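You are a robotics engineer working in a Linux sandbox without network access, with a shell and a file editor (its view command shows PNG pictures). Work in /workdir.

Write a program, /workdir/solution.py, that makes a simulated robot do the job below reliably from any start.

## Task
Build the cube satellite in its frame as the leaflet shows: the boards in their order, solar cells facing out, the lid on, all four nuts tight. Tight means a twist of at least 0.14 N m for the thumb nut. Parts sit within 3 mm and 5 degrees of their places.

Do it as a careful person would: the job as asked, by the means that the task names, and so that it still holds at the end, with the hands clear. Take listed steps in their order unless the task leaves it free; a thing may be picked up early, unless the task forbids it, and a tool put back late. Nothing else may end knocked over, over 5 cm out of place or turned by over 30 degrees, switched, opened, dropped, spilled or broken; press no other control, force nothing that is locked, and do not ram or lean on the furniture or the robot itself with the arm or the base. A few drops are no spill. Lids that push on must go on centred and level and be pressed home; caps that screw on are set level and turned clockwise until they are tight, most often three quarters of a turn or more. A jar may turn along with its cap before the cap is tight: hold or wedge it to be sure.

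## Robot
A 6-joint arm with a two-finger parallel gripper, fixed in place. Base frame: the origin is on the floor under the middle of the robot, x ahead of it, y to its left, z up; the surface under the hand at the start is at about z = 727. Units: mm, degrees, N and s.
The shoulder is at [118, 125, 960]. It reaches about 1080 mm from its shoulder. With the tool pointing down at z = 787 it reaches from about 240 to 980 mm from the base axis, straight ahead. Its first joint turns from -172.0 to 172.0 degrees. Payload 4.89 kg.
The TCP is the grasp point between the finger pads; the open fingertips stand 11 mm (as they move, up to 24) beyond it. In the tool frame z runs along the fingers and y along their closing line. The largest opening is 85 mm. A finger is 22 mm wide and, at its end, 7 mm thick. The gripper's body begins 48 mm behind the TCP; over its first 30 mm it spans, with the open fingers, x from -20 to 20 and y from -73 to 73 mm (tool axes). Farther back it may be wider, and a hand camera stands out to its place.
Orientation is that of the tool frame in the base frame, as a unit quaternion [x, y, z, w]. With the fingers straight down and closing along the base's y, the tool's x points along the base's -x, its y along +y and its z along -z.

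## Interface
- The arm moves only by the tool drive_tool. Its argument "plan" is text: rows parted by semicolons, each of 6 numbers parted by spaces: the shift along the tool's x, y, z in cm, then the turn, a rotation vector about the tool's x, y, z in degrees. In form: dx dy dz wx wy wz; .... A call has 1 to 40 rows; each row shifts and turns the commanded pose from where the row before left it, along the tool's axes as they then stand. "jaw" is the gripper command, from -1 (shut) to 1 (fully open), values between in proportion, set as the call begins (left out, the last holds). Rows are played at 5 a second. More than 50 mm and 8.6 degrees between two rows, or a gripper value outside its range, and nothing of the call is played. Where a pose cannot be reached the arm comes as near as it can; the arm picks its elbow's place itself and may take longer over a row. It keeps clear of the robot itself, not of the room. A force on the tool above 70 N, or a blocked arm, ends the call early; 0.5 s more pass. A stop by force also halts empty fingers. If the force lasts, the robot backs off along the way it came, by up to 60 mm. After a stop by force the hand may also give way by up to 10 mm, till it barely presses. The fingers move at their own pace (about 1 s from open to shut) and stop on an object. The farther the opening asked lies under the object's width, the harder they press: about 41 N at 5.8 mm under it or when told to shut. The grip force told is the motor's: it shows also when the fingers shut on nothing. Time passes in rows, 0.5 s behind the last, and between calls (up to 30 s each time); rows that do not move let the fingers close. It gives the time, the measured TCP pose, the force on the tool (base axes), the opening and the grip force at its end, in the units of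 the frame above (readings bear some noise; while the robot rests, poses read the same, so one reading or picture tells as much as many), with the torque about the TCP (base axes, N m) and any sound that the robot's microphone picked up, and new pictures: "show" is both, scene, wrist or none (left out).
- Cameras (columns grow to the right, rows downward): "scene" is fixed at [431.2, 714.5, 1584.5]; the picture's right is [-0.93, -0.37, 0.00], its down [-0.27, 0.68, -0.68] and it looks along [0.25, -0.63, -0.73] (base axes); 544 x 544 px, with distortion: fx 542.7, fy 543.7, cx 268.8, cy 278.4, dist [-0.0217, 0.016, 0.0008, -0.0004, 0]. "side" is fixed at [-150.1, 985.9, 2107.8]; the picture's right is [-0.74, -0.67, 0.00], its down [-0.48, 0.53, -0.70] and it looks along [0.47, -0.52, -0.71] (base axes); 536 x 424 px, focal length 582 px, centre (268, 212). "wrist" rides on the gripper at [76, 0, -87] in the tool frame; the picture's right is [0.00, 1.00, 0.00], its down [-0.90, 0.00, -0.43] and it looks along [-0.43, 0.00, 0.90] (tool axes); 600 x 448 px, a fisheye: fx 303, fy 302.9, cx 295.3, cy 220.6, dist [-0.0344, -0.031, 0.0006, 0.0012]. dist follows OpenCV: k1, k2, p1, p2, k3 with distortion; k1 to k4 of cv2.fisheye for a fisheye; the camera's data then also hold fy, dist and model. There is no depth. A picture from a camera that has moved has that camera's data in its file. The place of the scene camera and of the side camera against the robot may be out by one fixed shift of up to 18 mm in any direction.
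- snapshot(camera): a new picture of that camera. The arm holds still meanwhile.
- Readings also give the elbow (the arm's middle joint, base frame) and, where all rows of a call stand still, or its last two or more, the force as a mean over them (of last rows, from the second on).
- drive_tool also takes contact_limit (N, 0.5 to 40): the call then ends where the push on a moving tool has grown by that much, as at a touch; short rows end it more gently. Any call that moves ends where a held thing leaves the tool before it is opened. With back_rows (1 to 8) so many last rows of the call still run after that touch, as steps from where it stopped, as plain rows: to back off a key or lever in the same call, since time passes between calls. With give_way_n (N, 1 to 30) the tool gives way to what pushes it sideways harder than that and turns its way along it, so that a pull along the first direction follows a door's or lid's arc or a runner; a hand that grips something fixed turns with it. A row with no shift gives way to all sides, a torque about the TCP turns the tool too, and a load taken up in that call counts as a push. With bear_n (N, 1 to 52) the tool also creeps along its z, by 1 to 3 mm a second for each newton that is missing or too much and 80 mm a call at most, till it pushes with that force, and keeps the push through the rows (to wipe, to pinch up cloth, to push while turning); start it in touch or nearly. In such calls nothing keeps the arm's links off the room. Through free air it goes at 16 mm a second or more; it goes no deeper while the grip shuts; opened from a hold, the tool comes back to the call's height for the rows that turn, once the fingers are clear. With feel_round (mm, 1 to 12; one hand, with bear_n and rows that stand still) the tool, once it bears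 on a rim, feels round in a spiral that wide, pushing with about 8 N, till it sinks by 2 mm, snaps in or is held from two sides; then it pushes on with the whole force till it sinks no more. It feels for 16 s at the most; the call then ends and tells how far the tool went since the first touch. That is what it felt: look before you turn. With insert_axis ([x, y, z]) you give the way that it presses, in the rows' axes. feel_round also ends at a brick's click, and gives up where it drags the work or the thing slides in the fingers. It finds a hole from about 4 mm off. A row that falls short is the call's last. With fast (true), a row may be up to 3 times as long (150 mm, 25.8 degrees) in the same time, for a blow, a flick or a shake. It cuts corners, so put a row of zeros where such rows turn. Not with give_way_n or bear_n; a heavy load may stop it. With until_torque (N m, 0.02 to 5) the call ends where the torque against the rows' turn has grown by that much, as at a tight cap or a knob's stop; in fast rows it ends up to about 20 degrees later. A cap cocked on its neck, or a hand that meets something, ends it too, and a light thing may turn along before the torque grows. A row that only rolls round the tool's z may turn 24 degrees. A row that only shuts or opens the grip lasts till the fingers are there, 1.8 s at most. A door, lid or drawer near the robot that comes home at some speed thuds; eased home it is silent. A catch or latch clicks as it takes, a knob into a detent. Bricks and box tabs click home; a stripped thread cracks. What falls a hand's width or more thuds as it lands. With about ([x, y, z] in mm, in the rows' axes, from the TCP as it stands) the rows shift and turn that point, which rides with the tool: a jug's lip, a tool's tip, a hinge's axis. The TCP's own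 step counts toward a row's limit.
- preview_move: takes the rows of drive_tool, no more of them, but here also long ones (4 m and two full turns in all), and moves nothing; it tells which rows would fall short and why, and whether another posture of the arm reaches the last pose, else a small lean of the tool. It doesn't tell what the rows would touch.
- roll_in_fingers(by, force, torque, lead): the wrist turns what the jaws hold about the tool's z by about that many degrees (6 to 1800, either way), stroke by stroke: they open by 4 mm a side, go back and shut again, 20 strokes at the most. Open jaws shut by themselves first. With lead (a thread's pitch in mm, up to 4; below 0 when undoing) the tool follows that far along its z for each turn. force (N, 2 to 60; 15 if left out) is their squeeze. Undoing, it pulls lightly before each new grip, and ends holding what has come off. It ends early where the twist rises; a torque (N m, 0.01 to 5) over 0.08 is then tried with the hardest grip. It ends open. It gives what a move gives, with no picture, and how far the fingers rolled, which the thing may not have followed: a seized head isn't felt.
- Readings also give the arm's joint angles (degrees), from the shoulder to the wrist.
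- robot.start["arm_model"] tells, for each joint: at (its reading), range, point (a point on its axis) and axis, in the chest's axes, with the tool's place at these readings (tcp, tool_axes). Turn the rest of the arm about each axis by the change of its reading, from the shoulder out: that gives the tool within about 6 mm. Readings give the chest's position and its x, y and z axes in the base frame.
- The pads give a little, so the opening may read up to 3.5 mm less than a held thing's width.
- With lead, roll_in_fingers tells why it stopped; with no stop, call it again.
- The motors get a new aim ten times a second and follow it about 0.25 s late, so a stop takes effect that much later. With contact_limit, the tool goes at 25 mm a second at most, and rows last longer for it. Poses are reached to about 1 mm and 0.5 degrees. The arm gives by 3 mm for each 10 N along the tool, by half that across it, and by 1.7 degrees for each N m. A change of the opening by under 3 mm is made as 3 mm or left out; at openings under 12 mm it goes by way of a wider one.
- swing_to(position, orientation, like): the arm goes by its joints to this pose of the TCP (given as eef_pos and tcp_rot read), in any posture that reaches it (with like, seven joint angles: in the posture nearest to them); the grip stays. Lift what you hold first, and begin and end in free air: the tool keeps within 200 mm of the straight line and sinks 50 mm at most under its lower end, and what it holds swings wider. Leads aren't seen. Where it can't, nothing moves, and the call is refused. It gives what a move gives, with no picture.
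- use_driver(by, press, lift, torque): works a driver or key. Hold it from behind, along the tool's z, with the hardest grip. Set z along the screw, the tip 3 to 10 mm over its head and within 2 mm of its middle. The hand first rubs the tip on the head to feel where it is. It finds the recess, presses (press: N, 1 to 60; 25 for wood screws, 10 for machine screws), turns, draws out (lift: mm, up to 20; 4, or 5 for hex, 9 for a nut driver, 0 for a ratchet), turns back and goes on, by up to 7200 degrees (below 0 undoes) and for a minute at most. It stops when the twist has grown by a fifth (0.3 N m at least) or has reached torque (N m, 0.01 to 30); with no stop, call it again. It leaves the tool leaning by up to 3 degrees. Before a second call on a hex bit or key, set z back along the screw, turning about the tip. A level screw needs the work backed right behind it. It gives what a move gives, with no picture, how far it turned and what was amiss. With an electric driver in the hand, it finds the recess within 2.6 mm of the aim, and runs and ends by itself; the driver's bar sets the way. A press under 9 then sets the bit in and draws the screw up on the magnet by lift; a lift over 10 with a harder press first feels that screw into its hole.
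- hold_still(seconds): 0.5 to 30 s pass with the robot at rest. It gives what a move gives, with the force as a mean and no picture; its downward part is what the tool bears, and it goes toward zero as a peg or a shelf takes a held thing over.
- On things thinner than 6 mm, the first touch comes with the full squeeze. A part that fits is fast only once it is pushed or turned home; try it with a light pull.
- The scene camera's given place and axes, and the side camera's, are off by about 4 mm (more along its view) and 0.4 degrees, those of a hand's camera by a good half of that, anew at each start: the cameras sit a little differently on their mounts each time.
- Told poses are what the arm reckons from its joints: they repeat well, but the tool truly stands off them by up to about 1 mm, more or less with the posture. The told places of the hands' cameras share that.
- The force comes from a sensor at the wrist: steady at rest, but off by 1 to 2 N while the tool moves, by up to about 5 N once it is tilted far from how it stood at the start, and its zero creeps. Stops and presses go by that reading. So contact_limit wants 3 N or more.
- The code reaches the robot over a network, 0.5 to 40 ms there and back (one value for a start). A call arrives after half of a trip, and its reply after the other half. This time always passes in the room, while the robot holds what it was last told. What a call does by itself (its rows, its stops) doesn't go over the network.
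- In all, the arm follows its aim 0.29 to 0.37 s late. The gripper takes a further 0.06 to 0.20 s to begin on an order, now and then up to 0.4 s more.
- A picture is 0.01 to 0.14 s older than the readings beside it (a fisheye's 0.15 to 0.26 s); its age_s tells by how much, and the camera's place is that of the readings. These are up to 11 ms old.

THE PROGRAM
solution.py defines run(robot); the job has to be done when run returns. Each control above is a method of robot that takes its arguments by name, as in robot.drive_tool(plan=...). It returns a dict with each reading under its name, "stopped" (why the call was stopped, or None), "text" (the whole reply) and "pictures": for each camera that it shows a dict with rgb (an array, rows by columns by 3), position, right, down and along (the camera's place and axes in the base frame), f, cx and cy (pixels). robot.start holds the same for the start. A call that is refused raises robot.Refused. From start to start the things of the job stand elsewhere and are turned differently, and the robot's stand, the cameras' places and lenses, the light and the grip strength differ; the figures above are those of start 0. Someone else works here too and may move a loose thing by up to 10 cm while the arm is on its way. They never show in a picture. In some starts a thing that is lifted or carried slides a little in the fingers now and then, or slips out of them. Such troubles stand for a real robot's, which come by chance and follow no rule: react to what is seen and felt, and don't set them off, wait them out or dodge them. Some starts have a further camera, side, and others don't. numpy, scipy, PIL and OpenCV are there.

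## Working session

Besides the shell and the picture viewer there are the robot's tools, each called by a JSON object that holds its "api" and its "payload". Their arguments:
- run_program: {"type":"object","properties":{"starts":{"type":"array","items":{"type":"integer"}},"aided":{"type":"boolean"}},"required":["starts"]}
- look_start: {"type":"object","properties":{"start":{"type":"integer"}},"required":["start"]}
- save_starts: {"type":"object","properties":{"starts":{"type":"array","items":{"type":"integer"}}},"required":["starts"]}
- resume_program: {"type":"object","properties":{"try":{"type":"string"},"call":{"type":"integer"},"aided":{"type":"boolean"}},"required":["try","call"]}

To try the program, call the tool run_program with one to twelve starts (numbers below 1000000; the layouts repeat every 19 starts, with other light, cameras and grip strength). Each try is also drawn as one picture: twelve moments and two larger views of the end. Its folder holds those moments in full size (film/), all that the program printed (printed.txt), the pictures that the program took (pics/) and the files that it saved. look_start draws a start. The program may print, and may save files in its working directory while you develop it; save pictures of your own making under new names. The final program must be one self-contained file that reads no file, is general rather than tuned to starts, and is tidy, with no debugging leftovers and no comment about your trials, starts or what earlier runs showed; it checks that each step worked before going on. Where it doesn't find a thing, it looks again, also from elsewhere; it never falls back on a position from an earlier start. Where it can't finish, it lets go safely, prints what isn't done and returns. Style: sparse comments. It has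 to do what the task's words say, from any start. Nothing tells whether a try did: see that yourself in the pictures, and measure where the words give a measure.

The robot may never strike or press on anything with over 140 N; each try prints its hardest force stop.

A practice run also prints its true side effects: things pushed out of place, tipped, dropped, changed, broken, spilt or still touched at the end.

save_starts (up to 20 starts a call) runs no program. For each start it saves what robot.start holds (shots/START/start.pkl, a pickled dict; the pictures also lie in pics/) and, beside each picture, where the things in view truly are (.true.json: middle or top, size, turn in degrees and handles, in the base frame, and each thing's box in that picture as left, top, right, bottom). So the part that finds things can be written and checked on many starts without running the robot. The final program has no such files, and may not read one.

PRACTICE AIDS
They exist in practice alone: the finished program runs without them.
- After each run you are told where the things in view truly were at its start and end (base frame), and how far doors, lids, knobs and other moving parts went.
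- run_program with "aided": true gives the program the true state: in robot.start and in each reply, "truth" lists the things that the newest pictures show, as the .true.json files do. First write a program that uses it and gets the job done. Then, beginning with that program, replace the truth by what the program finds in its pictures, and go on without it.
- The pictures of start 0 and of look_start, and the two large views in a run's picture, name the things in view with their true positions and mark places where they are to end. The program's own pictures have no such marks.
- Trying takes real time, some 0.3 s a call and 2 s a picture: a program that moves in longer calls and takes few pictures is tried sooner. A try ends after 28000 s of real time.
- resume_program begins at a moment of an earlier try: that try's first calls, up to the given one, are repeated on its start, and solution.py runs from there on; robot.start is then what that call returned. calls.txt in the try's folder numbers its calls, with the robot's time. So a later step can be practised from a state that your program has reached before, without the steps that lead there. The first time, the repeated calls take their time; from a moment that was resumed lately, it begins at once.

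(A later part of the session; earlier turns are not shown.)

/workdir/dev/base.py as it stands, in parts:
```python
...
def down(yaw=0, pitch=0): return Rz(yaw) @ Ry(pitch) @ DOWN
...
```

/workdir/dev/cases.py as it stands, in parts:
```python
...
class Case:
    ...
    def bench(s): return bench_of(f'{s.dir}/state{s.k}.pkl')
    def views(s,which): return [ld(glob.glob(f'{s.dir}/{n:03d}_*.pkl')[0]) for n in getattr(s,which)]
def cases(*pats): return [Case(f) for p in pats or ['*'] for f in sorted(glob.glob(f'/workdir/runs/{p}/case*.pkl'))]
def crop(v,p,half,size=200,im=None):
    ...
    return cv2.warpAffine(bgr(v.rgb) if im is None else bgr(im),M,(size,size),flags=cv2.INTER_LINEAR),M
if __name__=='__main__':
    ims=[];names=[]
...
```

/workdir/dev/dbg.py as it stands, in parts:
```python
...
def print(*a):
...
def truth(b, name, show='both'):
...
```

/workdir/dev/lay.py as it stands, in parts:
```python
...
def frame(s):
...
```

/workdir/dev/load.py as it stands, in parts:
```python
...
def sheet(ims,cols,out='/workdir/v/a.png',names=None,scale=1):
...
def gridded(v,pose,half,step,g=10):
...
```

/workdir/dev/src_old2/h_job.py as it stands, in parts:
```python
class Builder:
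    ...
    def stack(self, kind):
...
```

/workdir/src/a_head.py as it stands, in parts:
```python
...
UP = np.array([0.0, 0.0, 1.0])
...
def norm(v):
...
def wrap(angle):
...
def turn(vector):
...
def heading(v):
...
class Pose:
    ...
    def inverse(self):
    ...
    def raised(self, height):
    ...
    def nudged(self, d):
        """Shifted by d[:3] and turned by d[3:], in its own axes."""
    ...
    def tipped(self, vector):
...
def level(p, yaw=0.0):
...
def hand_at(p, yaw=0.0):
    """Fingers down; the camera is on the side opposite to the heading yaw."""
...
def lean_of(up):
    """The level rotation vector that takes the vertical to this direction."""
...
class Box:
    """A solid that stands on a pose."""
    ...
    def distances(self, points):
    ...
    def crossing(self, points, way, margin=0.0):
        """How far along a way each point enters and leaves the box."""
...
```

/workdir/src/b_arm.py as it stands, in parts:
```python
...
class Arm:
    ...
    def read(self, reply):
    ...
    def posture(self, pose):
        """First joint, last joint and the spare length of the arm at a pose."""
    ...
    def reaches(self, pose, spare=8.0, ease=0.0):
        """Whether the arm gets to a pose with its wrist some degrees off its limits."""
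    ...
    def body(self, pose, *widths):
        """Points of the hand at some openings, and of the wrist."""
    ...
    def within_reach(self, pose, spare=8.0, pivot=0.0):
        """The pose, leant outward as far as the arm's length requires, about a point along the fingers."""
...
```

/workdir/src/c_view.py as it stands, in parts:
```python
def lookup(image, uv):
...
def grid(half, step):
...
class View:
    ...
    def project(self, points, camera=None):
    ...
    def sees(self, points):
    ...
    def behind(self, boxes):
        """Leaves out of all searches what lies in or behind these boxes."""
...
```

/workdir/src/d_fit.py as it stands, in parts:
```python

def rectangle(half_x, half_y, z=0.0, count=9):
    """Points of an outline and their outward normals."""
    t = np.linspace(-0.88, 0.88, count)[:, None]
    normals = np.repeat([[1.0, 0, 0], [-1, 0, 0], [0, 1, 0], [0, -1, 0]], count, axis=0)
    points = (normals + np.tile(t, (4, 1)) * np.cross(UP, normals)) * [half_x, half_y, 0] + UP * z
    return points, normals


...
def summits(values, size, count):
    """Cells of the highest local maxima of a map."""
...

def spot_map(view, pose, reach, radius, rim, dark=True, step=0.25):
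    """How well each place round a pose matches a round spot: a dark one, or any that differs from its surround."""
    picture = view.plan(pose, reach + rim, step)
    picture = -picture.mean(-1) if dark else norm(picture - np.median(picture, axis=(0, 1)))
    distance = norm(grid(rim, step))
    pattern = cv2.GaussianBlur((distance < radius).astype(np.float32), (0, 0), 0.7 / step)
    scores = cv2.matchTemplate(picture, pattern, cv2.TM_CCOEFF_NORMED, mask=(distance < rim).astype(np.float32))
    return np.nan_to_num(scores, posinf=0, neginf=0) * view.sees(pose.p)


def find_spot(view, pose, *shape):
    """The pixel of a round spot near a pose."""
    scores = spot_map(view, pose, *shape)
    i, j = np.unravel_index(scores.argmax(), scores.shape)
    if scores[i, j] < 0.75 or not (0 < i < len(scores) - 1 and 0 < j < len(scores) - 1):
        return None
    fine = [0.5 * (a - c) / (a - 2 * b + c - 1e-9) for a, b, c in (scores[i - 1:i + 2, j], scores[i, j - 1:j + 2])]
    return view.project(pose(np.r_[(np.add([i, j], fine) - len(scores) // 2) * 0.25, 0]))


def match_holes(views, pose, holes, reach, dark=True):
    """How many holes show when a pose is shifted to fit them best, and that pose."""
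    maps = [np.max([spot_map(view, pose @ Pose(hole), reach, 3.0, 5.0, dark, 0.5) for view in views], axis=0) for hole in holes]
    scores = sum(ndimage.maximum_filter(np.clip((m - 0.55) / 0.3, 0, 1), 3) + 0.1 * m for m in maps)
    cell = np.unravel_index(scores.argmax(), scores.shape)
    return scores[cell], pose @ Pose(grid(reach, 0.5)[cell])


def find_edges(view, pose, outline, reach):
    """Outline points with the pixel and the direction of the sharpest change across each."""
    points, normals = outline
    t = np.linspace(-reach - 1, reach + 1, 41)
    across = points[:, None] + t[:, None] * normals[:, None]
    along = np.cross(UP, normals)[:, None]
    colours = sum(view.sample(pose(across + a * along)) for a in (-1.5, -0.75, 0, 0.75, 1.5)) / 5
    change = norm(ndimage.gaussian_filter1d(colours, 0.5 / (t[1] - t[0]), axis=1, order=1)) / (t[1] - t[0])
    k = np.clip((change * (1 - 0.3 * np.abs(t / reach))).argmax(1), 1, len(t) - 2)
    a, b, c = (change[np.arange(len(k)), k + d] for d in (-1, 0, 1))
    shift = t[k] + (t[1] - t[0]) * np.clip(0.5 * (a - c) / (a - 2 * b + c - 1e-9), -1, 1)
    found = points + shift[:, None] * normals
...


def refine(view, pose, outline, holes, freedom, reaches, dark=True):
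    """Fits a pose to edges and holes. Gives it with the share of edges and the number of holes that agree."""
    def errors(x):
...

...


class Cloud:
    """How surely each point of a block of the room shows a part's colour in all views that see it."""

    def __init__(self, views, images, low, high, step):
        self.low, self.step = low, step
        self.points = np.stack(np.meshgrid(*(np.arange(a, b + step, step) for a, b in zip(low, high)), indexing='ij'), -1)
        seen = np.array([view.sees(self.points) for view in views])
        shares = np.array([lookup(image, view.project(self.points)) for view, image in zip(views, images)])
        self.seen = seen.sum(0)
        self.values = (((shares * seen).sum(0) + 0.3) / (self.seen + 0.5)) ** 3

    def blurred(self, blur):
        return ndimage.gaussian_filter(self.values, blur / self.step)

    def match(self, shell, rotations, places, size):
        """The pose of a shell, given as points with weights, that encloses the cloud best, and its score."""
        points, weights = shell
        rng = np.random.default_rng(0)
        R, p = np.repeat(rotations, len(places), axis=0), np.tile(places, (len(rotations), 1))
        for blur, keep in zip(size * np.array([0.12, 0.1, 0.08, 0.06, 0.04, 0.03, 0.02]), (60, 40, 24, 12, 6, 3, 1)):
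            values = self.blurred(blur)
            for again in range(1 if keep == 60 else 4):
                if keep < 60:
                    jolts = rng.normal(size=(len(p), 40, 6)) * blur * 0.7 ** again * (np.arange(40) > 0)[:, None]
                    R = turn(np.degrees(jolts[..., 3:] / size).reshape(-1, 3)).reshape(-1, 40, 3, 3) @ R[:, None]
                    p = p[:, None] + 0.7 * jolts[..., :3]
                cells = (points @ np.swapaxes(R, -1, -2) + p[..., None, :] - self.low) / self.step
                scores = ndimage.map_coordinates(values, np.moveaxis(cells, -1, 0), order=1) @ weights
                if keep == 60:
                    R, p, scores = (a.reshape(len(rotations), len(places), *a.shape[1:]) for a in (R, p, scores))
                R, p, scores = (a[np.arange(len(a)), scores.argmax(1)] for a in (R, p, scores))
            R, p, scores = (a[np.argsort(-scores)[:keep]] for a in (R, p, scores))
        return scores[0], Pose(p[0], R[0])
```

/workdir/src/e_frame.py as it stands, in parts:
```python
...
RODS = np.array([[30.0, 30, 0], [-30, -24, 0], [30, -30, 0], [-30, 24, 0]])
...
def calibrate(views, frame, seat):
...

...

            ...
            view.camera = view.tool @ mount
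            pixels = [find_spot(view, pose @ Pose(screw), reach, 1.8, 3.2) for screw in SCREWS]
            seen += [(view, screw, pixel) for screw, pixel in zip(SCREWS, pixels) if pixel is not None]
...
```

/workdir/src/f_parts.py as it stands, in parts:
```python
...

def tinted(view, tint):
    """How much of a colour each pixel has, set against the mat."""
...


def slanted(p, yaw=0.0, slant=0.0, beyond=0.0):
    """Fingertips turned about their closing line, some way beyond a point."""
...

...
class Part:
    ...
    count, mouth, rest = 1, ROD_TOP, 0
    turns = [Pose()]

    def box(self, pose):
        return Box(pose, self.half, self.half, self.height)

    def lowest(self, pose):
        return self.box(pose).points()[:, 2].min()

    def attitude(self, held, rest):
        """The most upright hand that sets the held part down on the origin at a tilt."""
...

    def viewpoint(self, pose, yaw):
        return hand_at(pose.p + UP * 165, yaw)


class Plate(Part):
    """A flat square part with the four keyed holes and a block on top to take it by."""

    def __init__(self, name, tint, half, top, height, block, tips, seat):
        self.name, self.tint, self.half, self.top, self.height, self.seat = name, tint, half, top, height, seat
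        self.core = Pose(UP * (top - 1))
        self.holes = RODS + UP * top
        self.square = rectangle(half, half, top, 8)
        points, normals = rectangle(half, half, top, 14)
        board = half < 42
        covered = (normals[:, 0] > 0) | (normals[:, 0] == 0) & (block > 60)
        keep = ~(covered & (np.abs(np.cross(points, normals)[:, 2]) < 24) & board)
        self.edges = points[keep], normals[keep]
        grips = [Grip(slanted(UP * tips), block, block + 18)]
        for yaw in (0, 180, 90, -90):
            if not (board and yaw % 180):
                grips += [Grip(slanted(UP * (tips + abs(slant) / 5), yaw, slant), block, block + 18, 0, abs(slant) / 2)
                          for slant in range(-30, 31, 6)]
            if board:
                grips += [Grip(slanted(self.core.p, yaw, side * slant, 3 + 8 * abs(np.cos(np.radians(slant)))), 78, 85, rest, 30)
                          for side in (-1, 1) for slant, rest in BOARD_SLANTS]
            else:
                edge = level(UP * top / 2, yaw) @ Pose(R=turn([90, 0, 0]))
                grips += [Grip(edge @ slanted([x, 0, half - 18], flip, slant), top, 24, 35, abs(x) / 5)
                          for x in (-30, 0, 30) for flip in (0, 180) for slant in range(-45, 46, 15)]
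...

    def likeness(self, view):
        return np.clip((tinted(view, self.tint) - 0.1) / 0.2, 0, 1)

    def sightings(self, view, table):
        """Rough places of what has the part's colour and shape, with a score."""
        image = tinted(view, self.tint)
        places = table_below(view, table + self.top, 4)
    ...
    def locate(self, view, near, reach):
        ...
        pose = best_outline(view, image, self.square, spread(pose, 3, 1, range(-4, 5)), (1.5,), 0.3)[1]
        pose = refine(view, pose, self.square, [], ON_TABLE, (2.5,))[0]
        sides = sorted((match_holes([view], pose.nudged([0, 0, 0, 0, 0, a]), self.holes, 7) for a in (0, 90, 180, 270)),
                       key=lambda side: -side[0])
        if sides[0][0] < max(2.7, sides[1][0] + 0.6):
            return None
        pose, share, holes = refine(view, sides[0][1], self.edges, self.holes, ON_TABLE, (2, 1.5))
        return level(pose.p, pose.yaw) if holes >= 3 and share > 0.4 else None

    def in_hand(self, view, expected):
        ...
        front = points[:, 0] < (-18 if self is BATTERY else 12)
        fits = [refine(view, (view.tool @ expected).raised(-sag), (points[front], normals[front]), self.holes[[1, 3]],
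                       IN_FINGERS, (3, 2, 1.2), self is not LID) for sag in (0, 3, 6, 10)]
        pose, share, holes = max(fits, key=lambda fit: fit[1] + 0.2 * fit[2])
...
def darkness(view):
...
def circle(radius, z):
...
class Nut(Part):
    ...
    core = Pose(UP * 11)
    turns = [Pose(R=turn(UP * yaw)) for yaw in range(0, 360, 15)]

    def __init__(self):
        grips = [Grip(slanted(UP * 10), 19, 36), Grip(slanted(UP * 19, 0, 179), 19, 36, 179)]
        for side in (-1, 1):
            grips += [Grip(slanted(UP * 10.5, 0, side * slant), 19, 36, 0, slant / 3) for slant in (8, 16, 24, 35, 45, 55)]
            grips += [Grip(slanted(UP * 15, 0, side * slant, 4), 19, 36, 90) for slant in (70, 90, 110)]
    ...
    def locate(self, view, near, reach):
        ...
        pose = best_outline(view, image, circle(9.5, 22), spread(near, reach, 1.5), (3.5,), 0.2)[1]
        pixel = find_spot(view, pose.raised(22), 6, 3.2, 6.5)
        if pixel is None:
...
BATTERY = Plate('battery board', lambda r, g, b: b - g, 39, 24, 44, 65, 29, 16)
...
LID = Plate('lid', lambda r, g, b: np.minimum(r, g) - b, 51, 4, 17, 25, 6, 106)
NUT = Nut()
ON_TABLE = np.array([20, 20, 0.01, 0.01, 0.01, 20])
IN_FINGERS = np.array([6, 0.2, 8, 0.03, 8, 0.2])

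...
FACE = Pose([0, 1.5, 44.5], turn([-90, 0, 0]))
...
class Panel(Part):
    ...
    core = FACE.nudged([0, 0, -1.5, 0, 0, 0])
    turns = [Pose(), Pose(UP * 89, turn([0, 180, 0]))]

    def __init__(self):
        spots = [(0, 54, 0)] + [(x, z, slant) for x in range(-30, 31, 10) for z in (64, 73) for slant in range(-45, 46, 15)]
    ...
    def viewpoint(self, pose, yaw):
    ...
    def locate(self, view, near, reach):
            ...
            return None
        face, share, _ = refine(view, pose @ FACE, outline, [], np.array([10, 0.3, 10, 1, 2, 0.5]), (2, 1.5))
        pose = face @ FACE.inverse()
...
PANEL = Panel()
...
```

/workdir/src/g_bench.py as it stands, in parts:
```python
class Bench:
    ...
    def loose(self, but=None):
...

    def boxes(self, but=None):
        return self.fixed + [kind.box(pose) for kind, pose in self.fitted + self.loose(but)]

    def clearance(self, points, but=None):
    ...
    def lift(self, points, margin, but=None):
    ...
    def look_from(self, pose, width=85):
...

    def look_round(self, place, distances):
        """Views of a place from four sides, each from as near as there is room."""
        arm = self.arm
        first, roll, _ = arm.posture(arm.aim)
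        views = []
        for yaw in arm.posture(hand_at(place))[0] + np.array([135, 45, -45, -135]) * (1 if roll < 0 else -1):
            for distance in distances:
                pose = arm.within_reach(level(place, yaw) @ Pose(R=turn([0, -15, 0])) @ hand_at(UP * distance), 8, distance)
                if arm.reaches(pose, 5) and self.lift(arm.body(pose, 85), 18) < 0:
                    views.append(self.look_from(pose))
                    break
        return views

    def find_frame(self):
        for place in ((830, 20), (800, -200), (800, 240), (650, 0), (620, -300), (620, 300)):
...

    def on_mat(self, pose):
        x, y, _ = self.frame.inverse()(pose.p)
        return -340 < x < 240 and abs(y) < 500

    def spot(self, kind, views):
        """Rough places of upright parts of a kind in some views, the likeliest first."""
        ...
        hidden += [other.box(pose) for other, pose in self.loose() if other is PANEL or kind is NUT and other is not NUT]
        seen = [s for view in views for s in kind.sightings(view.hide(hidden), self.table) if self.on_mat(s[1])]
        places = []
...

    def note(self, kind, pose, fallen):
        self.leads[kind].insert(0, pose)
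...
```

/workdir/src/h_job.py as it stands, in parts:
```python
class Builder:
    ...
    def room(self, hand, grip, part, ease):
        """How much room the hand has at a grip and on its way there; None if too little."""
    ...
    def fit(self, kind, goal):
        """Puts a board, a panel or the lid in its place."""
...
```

View /workdir/v/a.png

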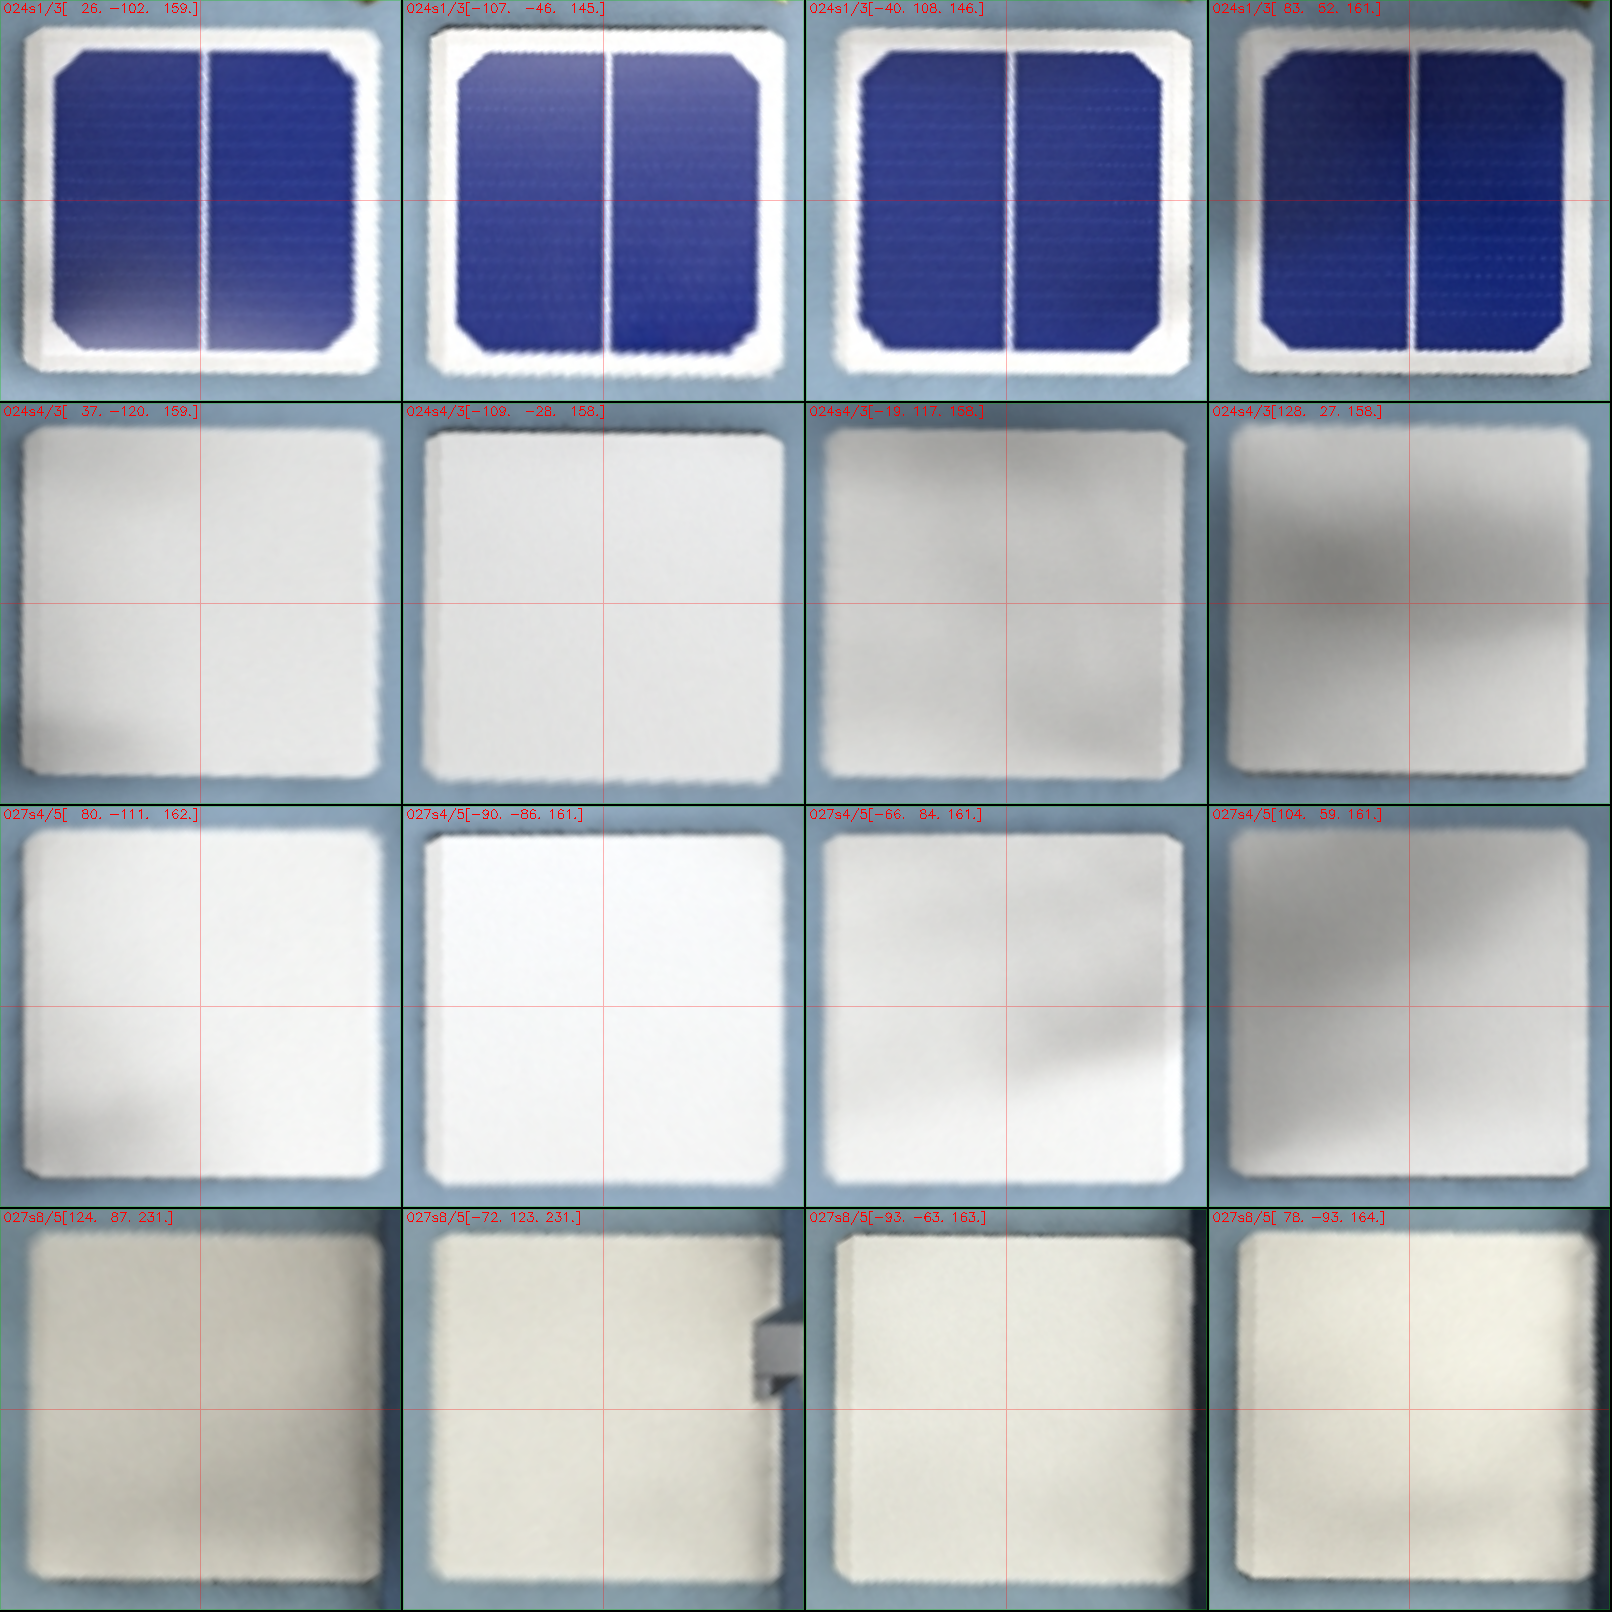

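```bash
cd /workdir && python3 - <<'E'
p='src/d_fit.py'; s=open(p).read()
old=s[s.index('def match_holes('):s.index('def find_edges(')]
new='''def match_holes(view, pose, holes, reach, shape=HOLE):
    """How many holes show when a pose is shifted to fit them best, and that shift."""
    maps = [spot_map(view, pose @ Pose(hole), reach, *shape, step=0.5) for hole in holes]
    scores = sum(ndimage.maximum_filter(ramp(m, 0.55, 0.85), 3) + 0.1 * m for m in maps)
    cell = np.unravel_index(scores.argmax(), scores.shape)
    return scores[cell], Pose(grid(reach, 0.5)[cell])


'''
s=s.replace(old,new)
old=s[s.index('def refine('):s.index('class Cloud')]
new='''def refine(views, pose, outline, holes, freedom, reaches, shape=HOLE):
    """Fits a pose to edges and holes. Gives it with the share of edges and the number of holes that agree."""
    def misses(x):
        moved = pose.nudged(x * freedom)
        return (np.concatenate([((view.project(moved(points)) - pixels) * across).sum(1) / 0.6
                                for view, (points, pixels, across) in zip(views, edges)]),
                np.reshape([(view.project(moved(hole)) - pixel) / 0.25 for view, hole, pixel in spots if pixel is not None], (-1, 2)))

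    x = np.zeros(6)
    for reach in reaches:
        start = pose.nudged(x * freedom)
        edges = [find_edges(view, start, outline, reach) for view in views]
        spots = [(view, hole, find_spot(view, start @ Pose(hole), reach, *shape)) for view in views for hole in holes]
        x = least_squares(lambda x: np.concatenate([*misses(x), x], axis=None), x, loss='soft_l1' if reach > 2 else 'cauchy', f_scale=1.5).x
    of_edges, of_holes = misses(x)
    pose = pose.nudged(x * freedom)
    share = (np.abs(of_edges) < 2).sum() / max(1, sum(view.sees(pose(outline[0])).sum() for view in views))
    return pose, share, (norm(of_holes) < 5).sum()


def facing(views, pose):
    """The views that see the side of a plane to which its z points."""
    return [view for view in views if pose.inverse()(view.camera.p)[2] > 0.3 * norm(view.camera.p - pose.p)]


def sphere(count):
    """Rotations that spread the z axis evenly, from up to down."""
    k = np.arange(count) + 0.5
    tilts, headings = np.degrees(np.arccos(1 - 2 * k / count)), k * np.pi * (3 - 5 ** 0.5)
    return turn(np.c_[np.cos(headings), np.sin(headings), 0 * k] * tilts[:, None])


def shell(inside, outside):
    """Points with the weights that tell a shape from what surrounds it."""
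    return np.r_[inside, outside], np.r_[np.full(len(inside), 1 / len(inside)), np.full(len(outside), -0.7 / len(outside))]


'''
s=s.replace(old,new)
old=s[s.index('class Cloud'):]
new='''class Cloud:
    """How surely each point of a block of the room shows a part's colour in all views that see it."""

    def __init__(self, views, kind, low, high, step):
        self.low, self.step = low, step
        self.points = np.stack(np.meshgrid(*(np.arange(a, b + step, step) for a, b in zip(low, high)), indexing='ij'), -1)
        seen = np.array([view.sees(self.points) for view in views])
        shares = np.array([lookup(tinted(view, kind.likeness), view.project(self.points)) for view in views])
        self.witnesses = seen.sum(0)
        self.values = (((shares * seen).sum(0) + 0.3) / (self.witnesses + 0.5)) ** 3

    def fill(self, boxes, margin, value):
        for box in boxes:
            corners = (box.points() - self.low + [[[-margin]], [[margin]]]).reshape(-1, 3) / self.step
            near = tuple(slice(max(0, int(a)), max(0, int(b) + 2)) for a, b in zip(corners.min(0), corners.max(0)))
            self.values[near][box.distances(self.points[near]) < margin] = value

    def blurred(self, blur):
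        return ndimage.gaussian_filter(self.values, blur / self.step)

    def match(self, kind, middle):
        """The pose of a part's core that encloses the cloud best, with its score."""
        def best(R, p):
            cells = (points @ np.swapaxes(R, -1, -2) + p[..., None, :] - self.low) / self.step
            scores = ndimage.map_coordinates(values, np.moveaxis(cells, -1, 0), order=1) @ weights
            order = np.argsort(-scores.max(1))[:keep]
            return (a[order, scores.argmax(1)[order]] for a in (R, p, scores))

        points, weights = kind.shell
        random = np.random.default_rng(0)
        places = middle + 0.22 * kind.half * np.array(list(itertools.product((-1, 0, 1), repeat=3)))
        values, keep = self.blurred(0.12 * kind.half), 60
        R, p, scores = best(np.repeat(kind.rotations[:, None], len(places), axis=1), np.tile(places, (len(kind.rotations), 1, 1)))
        for blur, keep in zip((0.1, 0.08, 0.06, 0.04, 0.03, 0.02), (40, 24, 12, 6, 3, 1)):
            values = self.blurred(blur * kind.half)
            for size in blur * 0.7 ** np.arange(4):
                jolts = random.normal(size=(len(p), 40, 6)) * size * (np.arange(40) > 0)[:, None]
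                tips = turn(np.degrees(jolts[..., 3:]).reshape(-1, 3)).reshape(-1, 40, 3, 3)
                R, p, scores = best(tips @ R[:, None], p[:, None] + 0.7 * kind.half * jolts[..., :3])
        return scores[0], Pose(p[0], R[0])
'''
s=s.replace(old,new)
s=s.replace('''

def rectangle(''','''

# A round spot's radius, that of its surround, and whether it is dark.
HOLE, SCREW, STANDOFF, NUT_HOLE = (3.0, 4.8, True), (1.8, 3.2, True), (2.2, 3.8, True), (3.2, 6.5, True)


def ramp(x, low, high):
    return np.clip((x - low) / (high - low), 0, 1)


def tinted(view, tint):
    """How much of a colour each pixel has, set against the mat."""
    levels = np.log((cv2.GaussianBlur(view.rgb, (0, 0), 0.7) + 6) / (view.mat + 6)).astype(np.float32)
    return tint(*np.moveaxis(levels, -1, 0))


def rectangle(''',1)
s=s.replace("radius, rim, dark=True, step=0.25","radius, rim, dark, step=0.25")
s=s.replace('''def find_spot(view, pose, *shape):''','''def find_spot(view, pose, reach, shape):''').replace("scores = spot_map(view, pose, *shape)","scores = spot_map(view, pose, reach, *shape)").replace("start @ Pose(hole), reach, *shape))","start @ Pose(hole), reach, shape))")
open(p,'w').write(s)

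p='src/e_frame.py'; s=open(p).read()
s=s.replace("reach, 1.8, 3.2)","reach, SCREW)"); open(p,'w').write(s)

p='src/f_parts.py'; s=open(p).read()
old=s[s.index('def tinted('):s.index('def slanted(')]
s=s.replace(old,'''def violet(r, g, b):
    """The blue of the cells and the battery, also under glare."""
    return ramp(b - g + 0.7 * np.clip(r - g, -0.1, 0.1), 0.07, 0.16)


def square_shell(half):
    rim, field, beyond = (rectangle(h, h, 0, count)[0] for h, count in ((half - 2.5, 7), (0.6 * half, 3), (half + 3.5, 7)))
    return shell(np.r_[rim, field], beyond)


def sides_of(core):
    """The eight ways in which a square can lie in the same place."""
    return [core.nudged([0, 0, 0, flip, 0, 0]).nudged([0, 0, 0, 0, 0, yaw]) for flip in (0, 180) for yaw in (0, 90, 180, 270)]


''')
s=s.replace('''    turns = [Pose()]

    def box(self, pose):
        return Box(pose, self.half, self.half, self.height)
''','''    turns = [Pose()]
    rotations = np.array([R @ turn(UP * yaw) for R in sphere(140)[:70] for yaw in range(0, 90, 18)])

    def box(self, pose):
        return Box(pose, self.half, self.half, self.height)

    def solids(self, pose):
        return [self.box(pose)]
''')
s=s.replace('''        self.holes = RODS + UP * top
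''','''        self.holes, self.shell = RODS + UP * top, square_shell(half)
''')
s=s.replace('''    def likeness(self, view):
        return np.clip((tinted(view, self.tint) - 0.1) / 0.2, 0, 1)
''','''    def solids(self, pose):
        return [Box(pose, self.half, self.half, self.top), Box(pose, 13, 13, self.height)] if self is LID else [self.box(pose)]

    def likeness(self, r, g, b):
        return violet(r, g, b) if self is BATTERY else ramp(self.tint(r, g, b), *(0.25, 0.45) if self is LID else (0.08, 0.22))

    def resolve(self, views, core):
        """The pose of the part from that of its flat side, or None."""
        options = []
        for side in sides_of(core):
            pose = side @ self.core.inverse()
            above, below = facing(views, side), facing(views, side.nudged([0, 0, 0, 180, 0, 0]))
            faces = [(above, self.holes, HOLE), (below, RODS, HOLE if self is LID else STANDOFF)]
            score = sum(match_holes(view, pose, holes, 7, shape)[0] for seeing, holes, shape in faces for view in seeing)
            if self is LID:
                block = pose(UP * self.height)
                score += sum((0.5 - lookup(tinted(view, self.likeness), view.project(block))) * view.sees(block) for view in above)
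            options.append((score, pose, max(faces, key=lambda face: len(face[0]))))
        _, pose, (views, holes, shape) = max(options, key=lambda option: option[0])
        if not views:
            return None
        pose, share, count = refine(views, pose, self.edges, holes, FREE, (5, 3, 2, 1.5), shape)
        return pose if share > 0.3 and count >= 3 else None
''')
s=s.replace('''        pose = refine(view, pose, self.square, [], ON_TABLE, (2.5,))[0]
        sides = sorted((match_holes([view], pose.nudged([0, 0, 0, 0, 0, a]), self.holes, 7) for a in (0, 90, 180, 270)),
                       key=lambda side: -side[0])
        if sides[0][0] < max(2.7, sides[1][0] + 0.6):
            return None
        pose, share, holes = refine(view, sides[0][1], self.edges, self.holes, ON_TABLE, (2, 1.5))
''','''        pose = refine([view], pose, self.square, [], ON_TABLE, (2.5,))[0]
        sides = sorted(((*match_holes(view, side, self.holes, 7), side) for side in sides_of(pose)[:4]), key=lambda t: -t[0])
        score, shift, side = sides[0]
        if score < max(2.7, sides[1][0] + 0.6):
            return None
        pose, share, holes = refine([view], side @ shift, self.edges, self.holes, ON_TABLE, (2, 1.5))
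''')
s=s.replace('''refine(view, (view.tool @ expected)''','''refine([view], (view.tool @ expected)''').replace("(3, 2, 1.2), self is not LID)","(3, 2, 1.2), (*HOLE[:2], self is not LID))")
s=s.replace("find_spot(view, pose.raised(22), 6, 3.2, 6.5)","find_spot(view, pose.raised(22), 6, NUT_HOLE)")
s=s.replace("refine(view, pose @ FACE,","refine([view], pose @ FACE,")
s=s.replace('''IN_FINGERS =''','''FREE = np.array([20, 20, 20, 20, 20, 20])
IN_FINGERS =''')
s=s.replace('''    turns = [Pose(R=turn(UP * yaw)) for yaw in range(0, 360, 15)]

    def __init__(self):
''','''    turns = [Pose(R=turn(UP * yaw)) for yaw in range(0, 360, 15)]
    rotations = sphere(60)

    def __init__(self):
        self.shell = shell(self.surface(-1), self.surface(1.5))
''')
s=s.replace('''    def sightings(self, view, table):
        image = darkness(view)
''','''    @staticmethod
    def surface(gap):
        rings = [(9.5 + gap, z) for z in (-3 - gap, 1.5, 6.5, 11 + gap)] + [(6 + gap, -7), (6 + gap, -11 - gap)]
        ends = [circle(4, z)[0][::4] for z in (-11 - gap, 11 + gap)]
        return np.concatenate([circle(*ring)[0][k % 2::2] for k, ring in enumerate(rings)] + ends)

    def likeness(self, r, g, b):
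        mat = np.median(np.r_[0, b[(np.abs(r - b) < 0.08) & (np.abs(g - b) < 0.05) & (b > -0.6)]]).astype(np.float32)
        return ramp(4.5 * np.minimum(g - b, 0.03) - np.max([r - 0.1, g, b], axis=0) + mat, 0.4, 0.75)

    def resolve(self, views, core):
        """The pose of the nut from its rough one, made exact by the hole if it stands on an end."""
        tilt = min((0, 90, 180), key=lambda tilt: abs(tilt - core.tilt))
        if abs(tilt - core.tilt) < 20:
            core = core.tipped(lean_of(core.R[:, 2]) * (tilt / max(core.tilt, 1e-6) - 1))
            spots = [(view, find_spot(view, level(core.p + UP * 11), 4, NUT_HOLE if tilt == 0 else HOLE)) for view in views]
            spots = [spot for spot in spots if spot[1] is not None]
            if tilt != 90 and len(spots) > 1:
                top = least_squares(lambda x: np.ravel([view.project(x) - pixel for view, pixel in spots]), core.p + UP * 11, loss='soft_l1').x
                core = Pose(top - UP * 11, core.R)
        return core @ self.core.inverse()

    def sightings(self, view, table):
        image = darkness(view)
''')
s=s.replace('''    turns = [Pose(), Pose(UP * 89, turn([0, 180, 0]))]
''','''    turns = [Pose(), Pose(UP * 89, turn([0, 180, 0]))]
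    shell = square_shell(43.7)
''')
s=s.replace('''    def viewpoint(self, pose, yaw):
        return pose @ hand_at([0, 20, 130], -90)
''','''    def viewpoint(self, pose, yaw):
        return pose @ hand_at([0, 20, 130], -90)

    def likeness(self, r, g, b):
        return np.maximum(ramp(r - b, 0.06, 0.16) * ramp(r - b, 0.8, 0.6) * ramp(r, -0.6, -0.4), violet(r, g, b))

    def resolve(self, views, core):
        """The pose of the panel from that of its outline: which side has the cells, and which is the longer."""
        def cells(side):
            return sum((lookup(tinted(view, violet), view.project(side(field))) - 0.4) @ view.sees(side(field)) for view in facing(views, side))

        field = rectangle(22, 22, 0, 4)[0]
        core = max(sides_of(core)[::4], key=cells)
        fits = []
        for side in sides_of(core)[:2]:
            seeing = facing(views, side)
            if len(seeing) >= len(views) / 2:
                points, normals = rectangle(37.5, 37.5, 1.5, 12)
                keep = np.abs(np.cross(points, normals)[:, 2]) < 28
                side, share, _ = refine(seeing, side, (points[keep], normals[keep]), [], FREE, (5, 3, 1.5))
                line = side([[x, 0, 1.5] for x in range(-30, 31, 5) if x])
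                fits.append((sum((0.5 - lookup(tinted(view, violet), view.project(line))) @ view.sees(line) for view in seeing), share, side))
            else:
                side, share, _ = refine(views, side, rectangle(43.6, 44.7, 0, 12), [], FREE, (4, 2.5, 1.5))
                fits.append((share, share, side))
        _, share, core = max(fits, key=lambda fit: fit[0])
        return core @ self.core.inverse() if share > 0.35 else None
''')
open(p,'w').write(s)

p='src/g_bench.py'; s=open(p).read()
s=s.replace('''    def boxes(self, but=None):
        return self.fixed + [kind.box(pose) for kind, pose in self.fitted + self.loose(but)]
''','''    def built(self):
        return self.fixed + [box for kind, pose in self.fitted for box in kind.solids(pose)]

    def boxes(self, but=None):
        return self.built() + [box for kind, pose in self.loose(but) for box in kind.solids(pose)]
''')
old=s[s.index('    def look_round('):s.index('    def find_frame(')]
new='''    def look_round(self, place, distances):
        """Views of a place from four sides that have it in sight, each from as near as there is room."""
        arm = self.arm
        poses = []
        for yaw in arm.posture(hand_at(place))[0] + np.arange(-135, 136, 30):
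            tries = [arm.within_reach(level(place, yaw) @ Pose(R=turn([0, -15, 0])) @ hand_at(UP * d), 8, d) for d in distances]
            poses += [pose for pose in tries if arm.reaches(pose, 5) and self.lift(arm.body(pose, 85), 18) < 0][:1]
        crossings = [np.array([box.crossing(place, pose(arm.seat.p) - place) for box in self.built()]).T for pose in poses]
        in_sight = [pose for pose, (enter, leave) in zip(poses, crossings) if not ((0 < enter) & (enter < leave)).any()]
        poses = in_sight if len(in_sight) > 2 else poses
        poses = [poses[round(k)] for k in np.linspace(0, len(poses) - 1, min(4, len(poses)))]
        return [self.look_from(pose).behind(self.built()) for pose in poses[::1 if arm.posture(arm.aim)[1] > 0 else -1]]

'''
s=s.replace(old,new)
s=s.replace('''    def note(self''','''    def make_out(self, kind, views, middle):
        """A score and the pose of the core of a part that lies anyhow near a point."""
        size = 2.1 * kind.half + 6
        cloud = Cloud(views, kind, middle - size, middle + size, kind.half / 20)
        cloud.fill([self.top()] + self.built(), -kind.half / 12, -0.5 if kind is NUT else 0)
        return cloud.match(kind, middle)

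    def strays(self, kind, views, place, reach):
        """Rough poses of parts of a kind round a place that aren't accounted for, the likeliest first."""
        step = 4 if kind is NUT else 7
        low, high = np.r_[place[:2] - reach, self.table + 2], np.r_[place[:2] + reach, self.table + 170]
        cloud = Cloud(views, kind, low, high, step)
        cloud.values *= (cloud.witnesses > 1) * self.on_mat(cloud.points)
        cloud.fill(self.built(), 0, 0)
        cloud.fill([other.box(pose) for other, pose in self.loose() if other is kind], kind.half / 2, 0)
        votes = cloud.blurred(0.45 * kind.half) - cloud.blurred(1.2 * kind.half) * (kind is NUT)
        found = [self.make_out(kind, views, cloud.points[cell]) for cell in summits(votes - 0.08, int(2 * kind.half / step) | 1, 4)]
        return [core @ kind.core.inverse() for score, core in sorted(found, key=lambda t: -t[0]) if score > 0.3], found

    def note(self''')
s=s.replace('''    def on_mat(self, pose):
        x, y, _ = self.frame.inverse()(pose.p)
        return -340 < x < 240 and abs(y) < 500
''','''    def on_mat(self, points):
        x, y, _ = np.moveaxis(self.frame.inverse()(points), -1, 0)
        return (-340 < x) & (x < 240) & (np.abs(y) < 500)
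''').replace("self.on_mat(s[1])]","self.on_mat(s[1].p)]")
open(p,'w').write(s)
E
cd dev && cat > t12.py <<'E'
from cases import *
import time
def draw(kind,v,pose,centre,size=150):
    im,M=crop(v,centre,max(25,1.9*kind.half),size)
    if pose is None: return im
    p=pose@kind.core
    if kind is NUT: lines=[circle(9.5,11)[0],circle(9.5,-3)[0],circle(6,-11)[0]]
    else: lines=[np.array([[1,1,0],[1,0,0],[1,-1,0],[0,-1,0],[-1,-1,0],[-1,0,0],[-1,1,0],[0,1,0]])*kind.half,np.array([[0,0,20],[0,0,0],[30,0,0],[0,0,0]])]
    for l in lines: cv2.polylines(im,[((v.project(p(l))@M[:,:2].T+M[:,2])*16).astype(np.int32)],True,(255,0,255),1,cv2.LINE_AA,4)
    return im
def report(c,pose):
    k=c.kind; R=pose.R@turn(UP*(90*isinstance(k,Plate))).T
    e=pose(UP*k.height/2)-c.centre; dy=wrap(heading(R[:,0])-c.truth['yaw'])
    if k is PANEL: dy=wrap(2*dy)/2
    return f"{e.round(1)} tilt {pose.tilt:.0f}/{c.truth['tilt']} dyaw {dy*(k is not NUT):.0f} face {(pose@k.core).tilt:.0f}"
if __name__=='__main__':
  ims=[];names=[]
  rng=np.random.default_rng(1)
  for c in cases(*sys.argv[2:]):
    if sys.argv[1] not in c.kind.name: continue
    vs=c.views('close'); b=c.bench()
    if not vs: continue
    for v in vs: v.behind(b.built())
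    t1=time.time()
    s,p=b.make_out(c.kind,vs,c.centre+rng.normal(size=3)*c.kind.half/6)
    pose=c.kind.resolve(vs,p)
    print(c.name,c.kind.name,round(s,2),pose and report(c,pose),round(time.time()-t1,1))
    for v in (vs*4)[:4]: ims.append(draw(c.kind,v,pose,c.centre)); names.append('')
    names[-4]=c.name; names[-3]=f'{s:.2f}'
  sheet(ims,12,names=names)
E
(python3 t12.py panel '02*' > /tmp/a; python3 t12.py nut '02*' >> /tmp/a) & python3 t12.py board '02*'; python3 t12.py lid '02*'; wait; cat /tmp/a
```

```text
024s1/2 radio board 0.71 [0.7 0.  0.3] tilt 0/0 dyaw 0 face 0 1.3
024s4/1 computer board 0.58 None 1.2
024s4/2 radio board 0.68 None 1.2
026s1/2 radio board 0.7 [ 0.5  0.6 -0.4] tilt 9/10 dyaw -0 face 9 1.2
026s10/0 battery board 0.62 [ 0.2  0.5 -1.6] tilt 179/180 dyaw -0 face 179 1.3
026s10/1 computer board 0.65 [0.6 0.5 0.4] tilt 172/172 dyaw 0 face 172 1.2
026s10/2 radio board 0.68 None 1.1
026s4/1 computer board 0.5 [ 0.9 -0.1 -0.9] tilt 10/10 dyaw 0 face 10 1.2
026s4/2 radio board 0.64 None 1.1
026s5/2 radio board 0.72 [-0.1 -0.4  0.3] tilt 0/0 dyaw 0 face 0 1.1
026s6/2 radio board 0.57 [-1.  -0.  -0.9] tilt 42/43 dyaw 1 face 42 1.1
026s8/1 computer board 0.51 None 1.2
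026s8/2 radio board 0.62 None 1.1
026s9/0 battery board 0.62 [ 0.4 -0.   0.6] tilt 178/180 dyaw 0 face 178 1.1
026s9/1 computer board 0.63 None 1.2
026s9/2 radio board 0.71 [0.4 0.3 0.8] tilt 0/0 dyaw -1 face 0 1.2
028s7/0 battery board 0.83 [0.5 0.4 0.5] tilt 0/0 dyaw 0 face 0 1.2
027s1/7 lid 0.71 None 0.7
027s4/7 lid 0.61 [ 0.6  0.1 -0.3] tilt 9/9 dyaw -0 face 9 1.3
027s5/7 lid 0.84 [-0.3 -0.3 -0.9] tilt 4/4 dyaw -0 face 4 1.2
027s6/7 lid 0.85 None 1.2
027s7/7 lid 0.81 [0.5 0.7 0.8] tilt 9/9 dyaw 0 face 9 1.3
027s8/7 lid 0.57 [-0.6  0.4 -0.9] tilt 9/9 dyaw -1 face 9 1.2
024s1/3 solar panel 0.81 [ 0.3 -0.3  1.1] tilt 90/90 dyaw -0 face 0 1.0
024s1/4 solar panel 0.69 [-0.3  0.2  0.8] tilt 136/44 dyaw -0 face 46 0.9
024s4/3 solar panel 0.85 [0.3 0.2 1.2] tilt 90/90 dyaw -1 face 180 0.9
024s4/4 solar panel 0.57 [ 0.3 -0.1 -0.4] tilt 179/0 dyaw 1 face 91 0.8
027s1/4 solar panel 0.85 [0.6 0.  1. ] tilt 91/91 dyaw -0 face 177 0.9
027s1/6 solar panel 0.64 [-1.3 -3.3  4.5] tilt 48/49 dyaw 4 face 90 0.8
027s4/5 solar panel 0.86 [ 0.2 -0.4  1.6] tilt 90/90 dyaw 0 face 180 0.9
027s4/6 solar panel 0.62 [ 0.5 -0.   0.7] tilt 90/90 dyaw -1 face 1 0.8
027s5/6 solar panel 0.85 [-0.3  0.2  0.2] tilt 90/90 dyaw -0 face 164 0.9
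027s6/6 solar panel 0.85 [ 0.2 -0.1 -0.1] tilt 90/90 dyaw 0 face 164 0.8
027s7/5 solar panel 0.8 [0.2 0.3 0.7] tilt 98/82 dyaw 0 face 8 0.8
027s7/6 solar panel 0.74 [0.6 0.1 0.8] tilt 90/90 dyaw -0 face 20 0.9
027s8/5 solar panel 0.83 [-0.5  0.4  0.9] tilt 90/90 dyaw -1 face 180 0.9
027s8/6 solar panel 0.67 [-1.2  0.9 -0. ] tilt 44/44 dyaw -1 face 90 0.9
028s4/8 thumb nut 0.6 [ 3.4  1.4 -2.8] tilt 0/98 dyaw -0 face 0 1.4
028s4/9 thumb nut 0.68 [-1.1  0.1 -2.4] tilt 90/90 dyaw -0 face 90 1.4
028s5/8 thumb nut 0.71 [-0.5 -0.  -0.1] tilt 0/0 dyaw 0 face 0 1.3
028s5/9 thumb nut 0.74 [-0.9  0.1  0.1] tilt 0/0 dyaw 0 face 0 1.4
028s6/8 thumb nut 0.77 [ 0.1  0.6 -0.3] tilt 0/0 dyaw 0 face 0 1.5
028s6/9 thumb nut 0.65 [-0.5  0.3 -0.2] tilt 0/0 dyaw 0 face 0 1.3
028s8/10 thumb nut 0.71 [-0.3  1.2 -1. ] tilt 0/0 dyaw 0 face 0 1.3
028s8/11 thumb nut 0.57 [-0.2  0.8 -1.5] tilt 0/0 dyaw -0 face 0 1.4
028s8/8 thumb nut 0.75 [-0.3  1.1 -0.8] tilt 0/0 dyaw 0 face 0 1.4
028s8/9 thumb nut 0.76 [-0.7  1.4 -1.4] tilt 180/180 dyaw -0 face 180 1.3
```

```bash
cd /workdir/dev && cat > t13.py <<'E'
from t12 import *
ims=[];names=[]
for n in ('024s4/1','024s4/2','026s9/0','026s8/1'):
    c=[c for c in cases('02[46]*') if c.name==n][0]; k=c.kind
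    vs=c.views('close'); b=c.bench()
    t=c.truth; R=turn(UP*t['yaw'])@turn([t['tilt'],0,0])@turn(UP*90)
    pose=Pose(c.centre,R)@Pose(-UP*k.height/2)
    for v in vs[:3]:
        for h in RODS[:2]: ims.append(gridded(v,pose@Pose(h),10,0.1,5)); names.append(n+' '+' '.join(f'{spot_map(v,pose@Pose(h),3,*s).max():.2f}' for s in [(2.2,3.8,1),(2.6,4,1)]))
sheet(ims,6,names=names)
E
python3 t13.py
```

```text
(no output)
```

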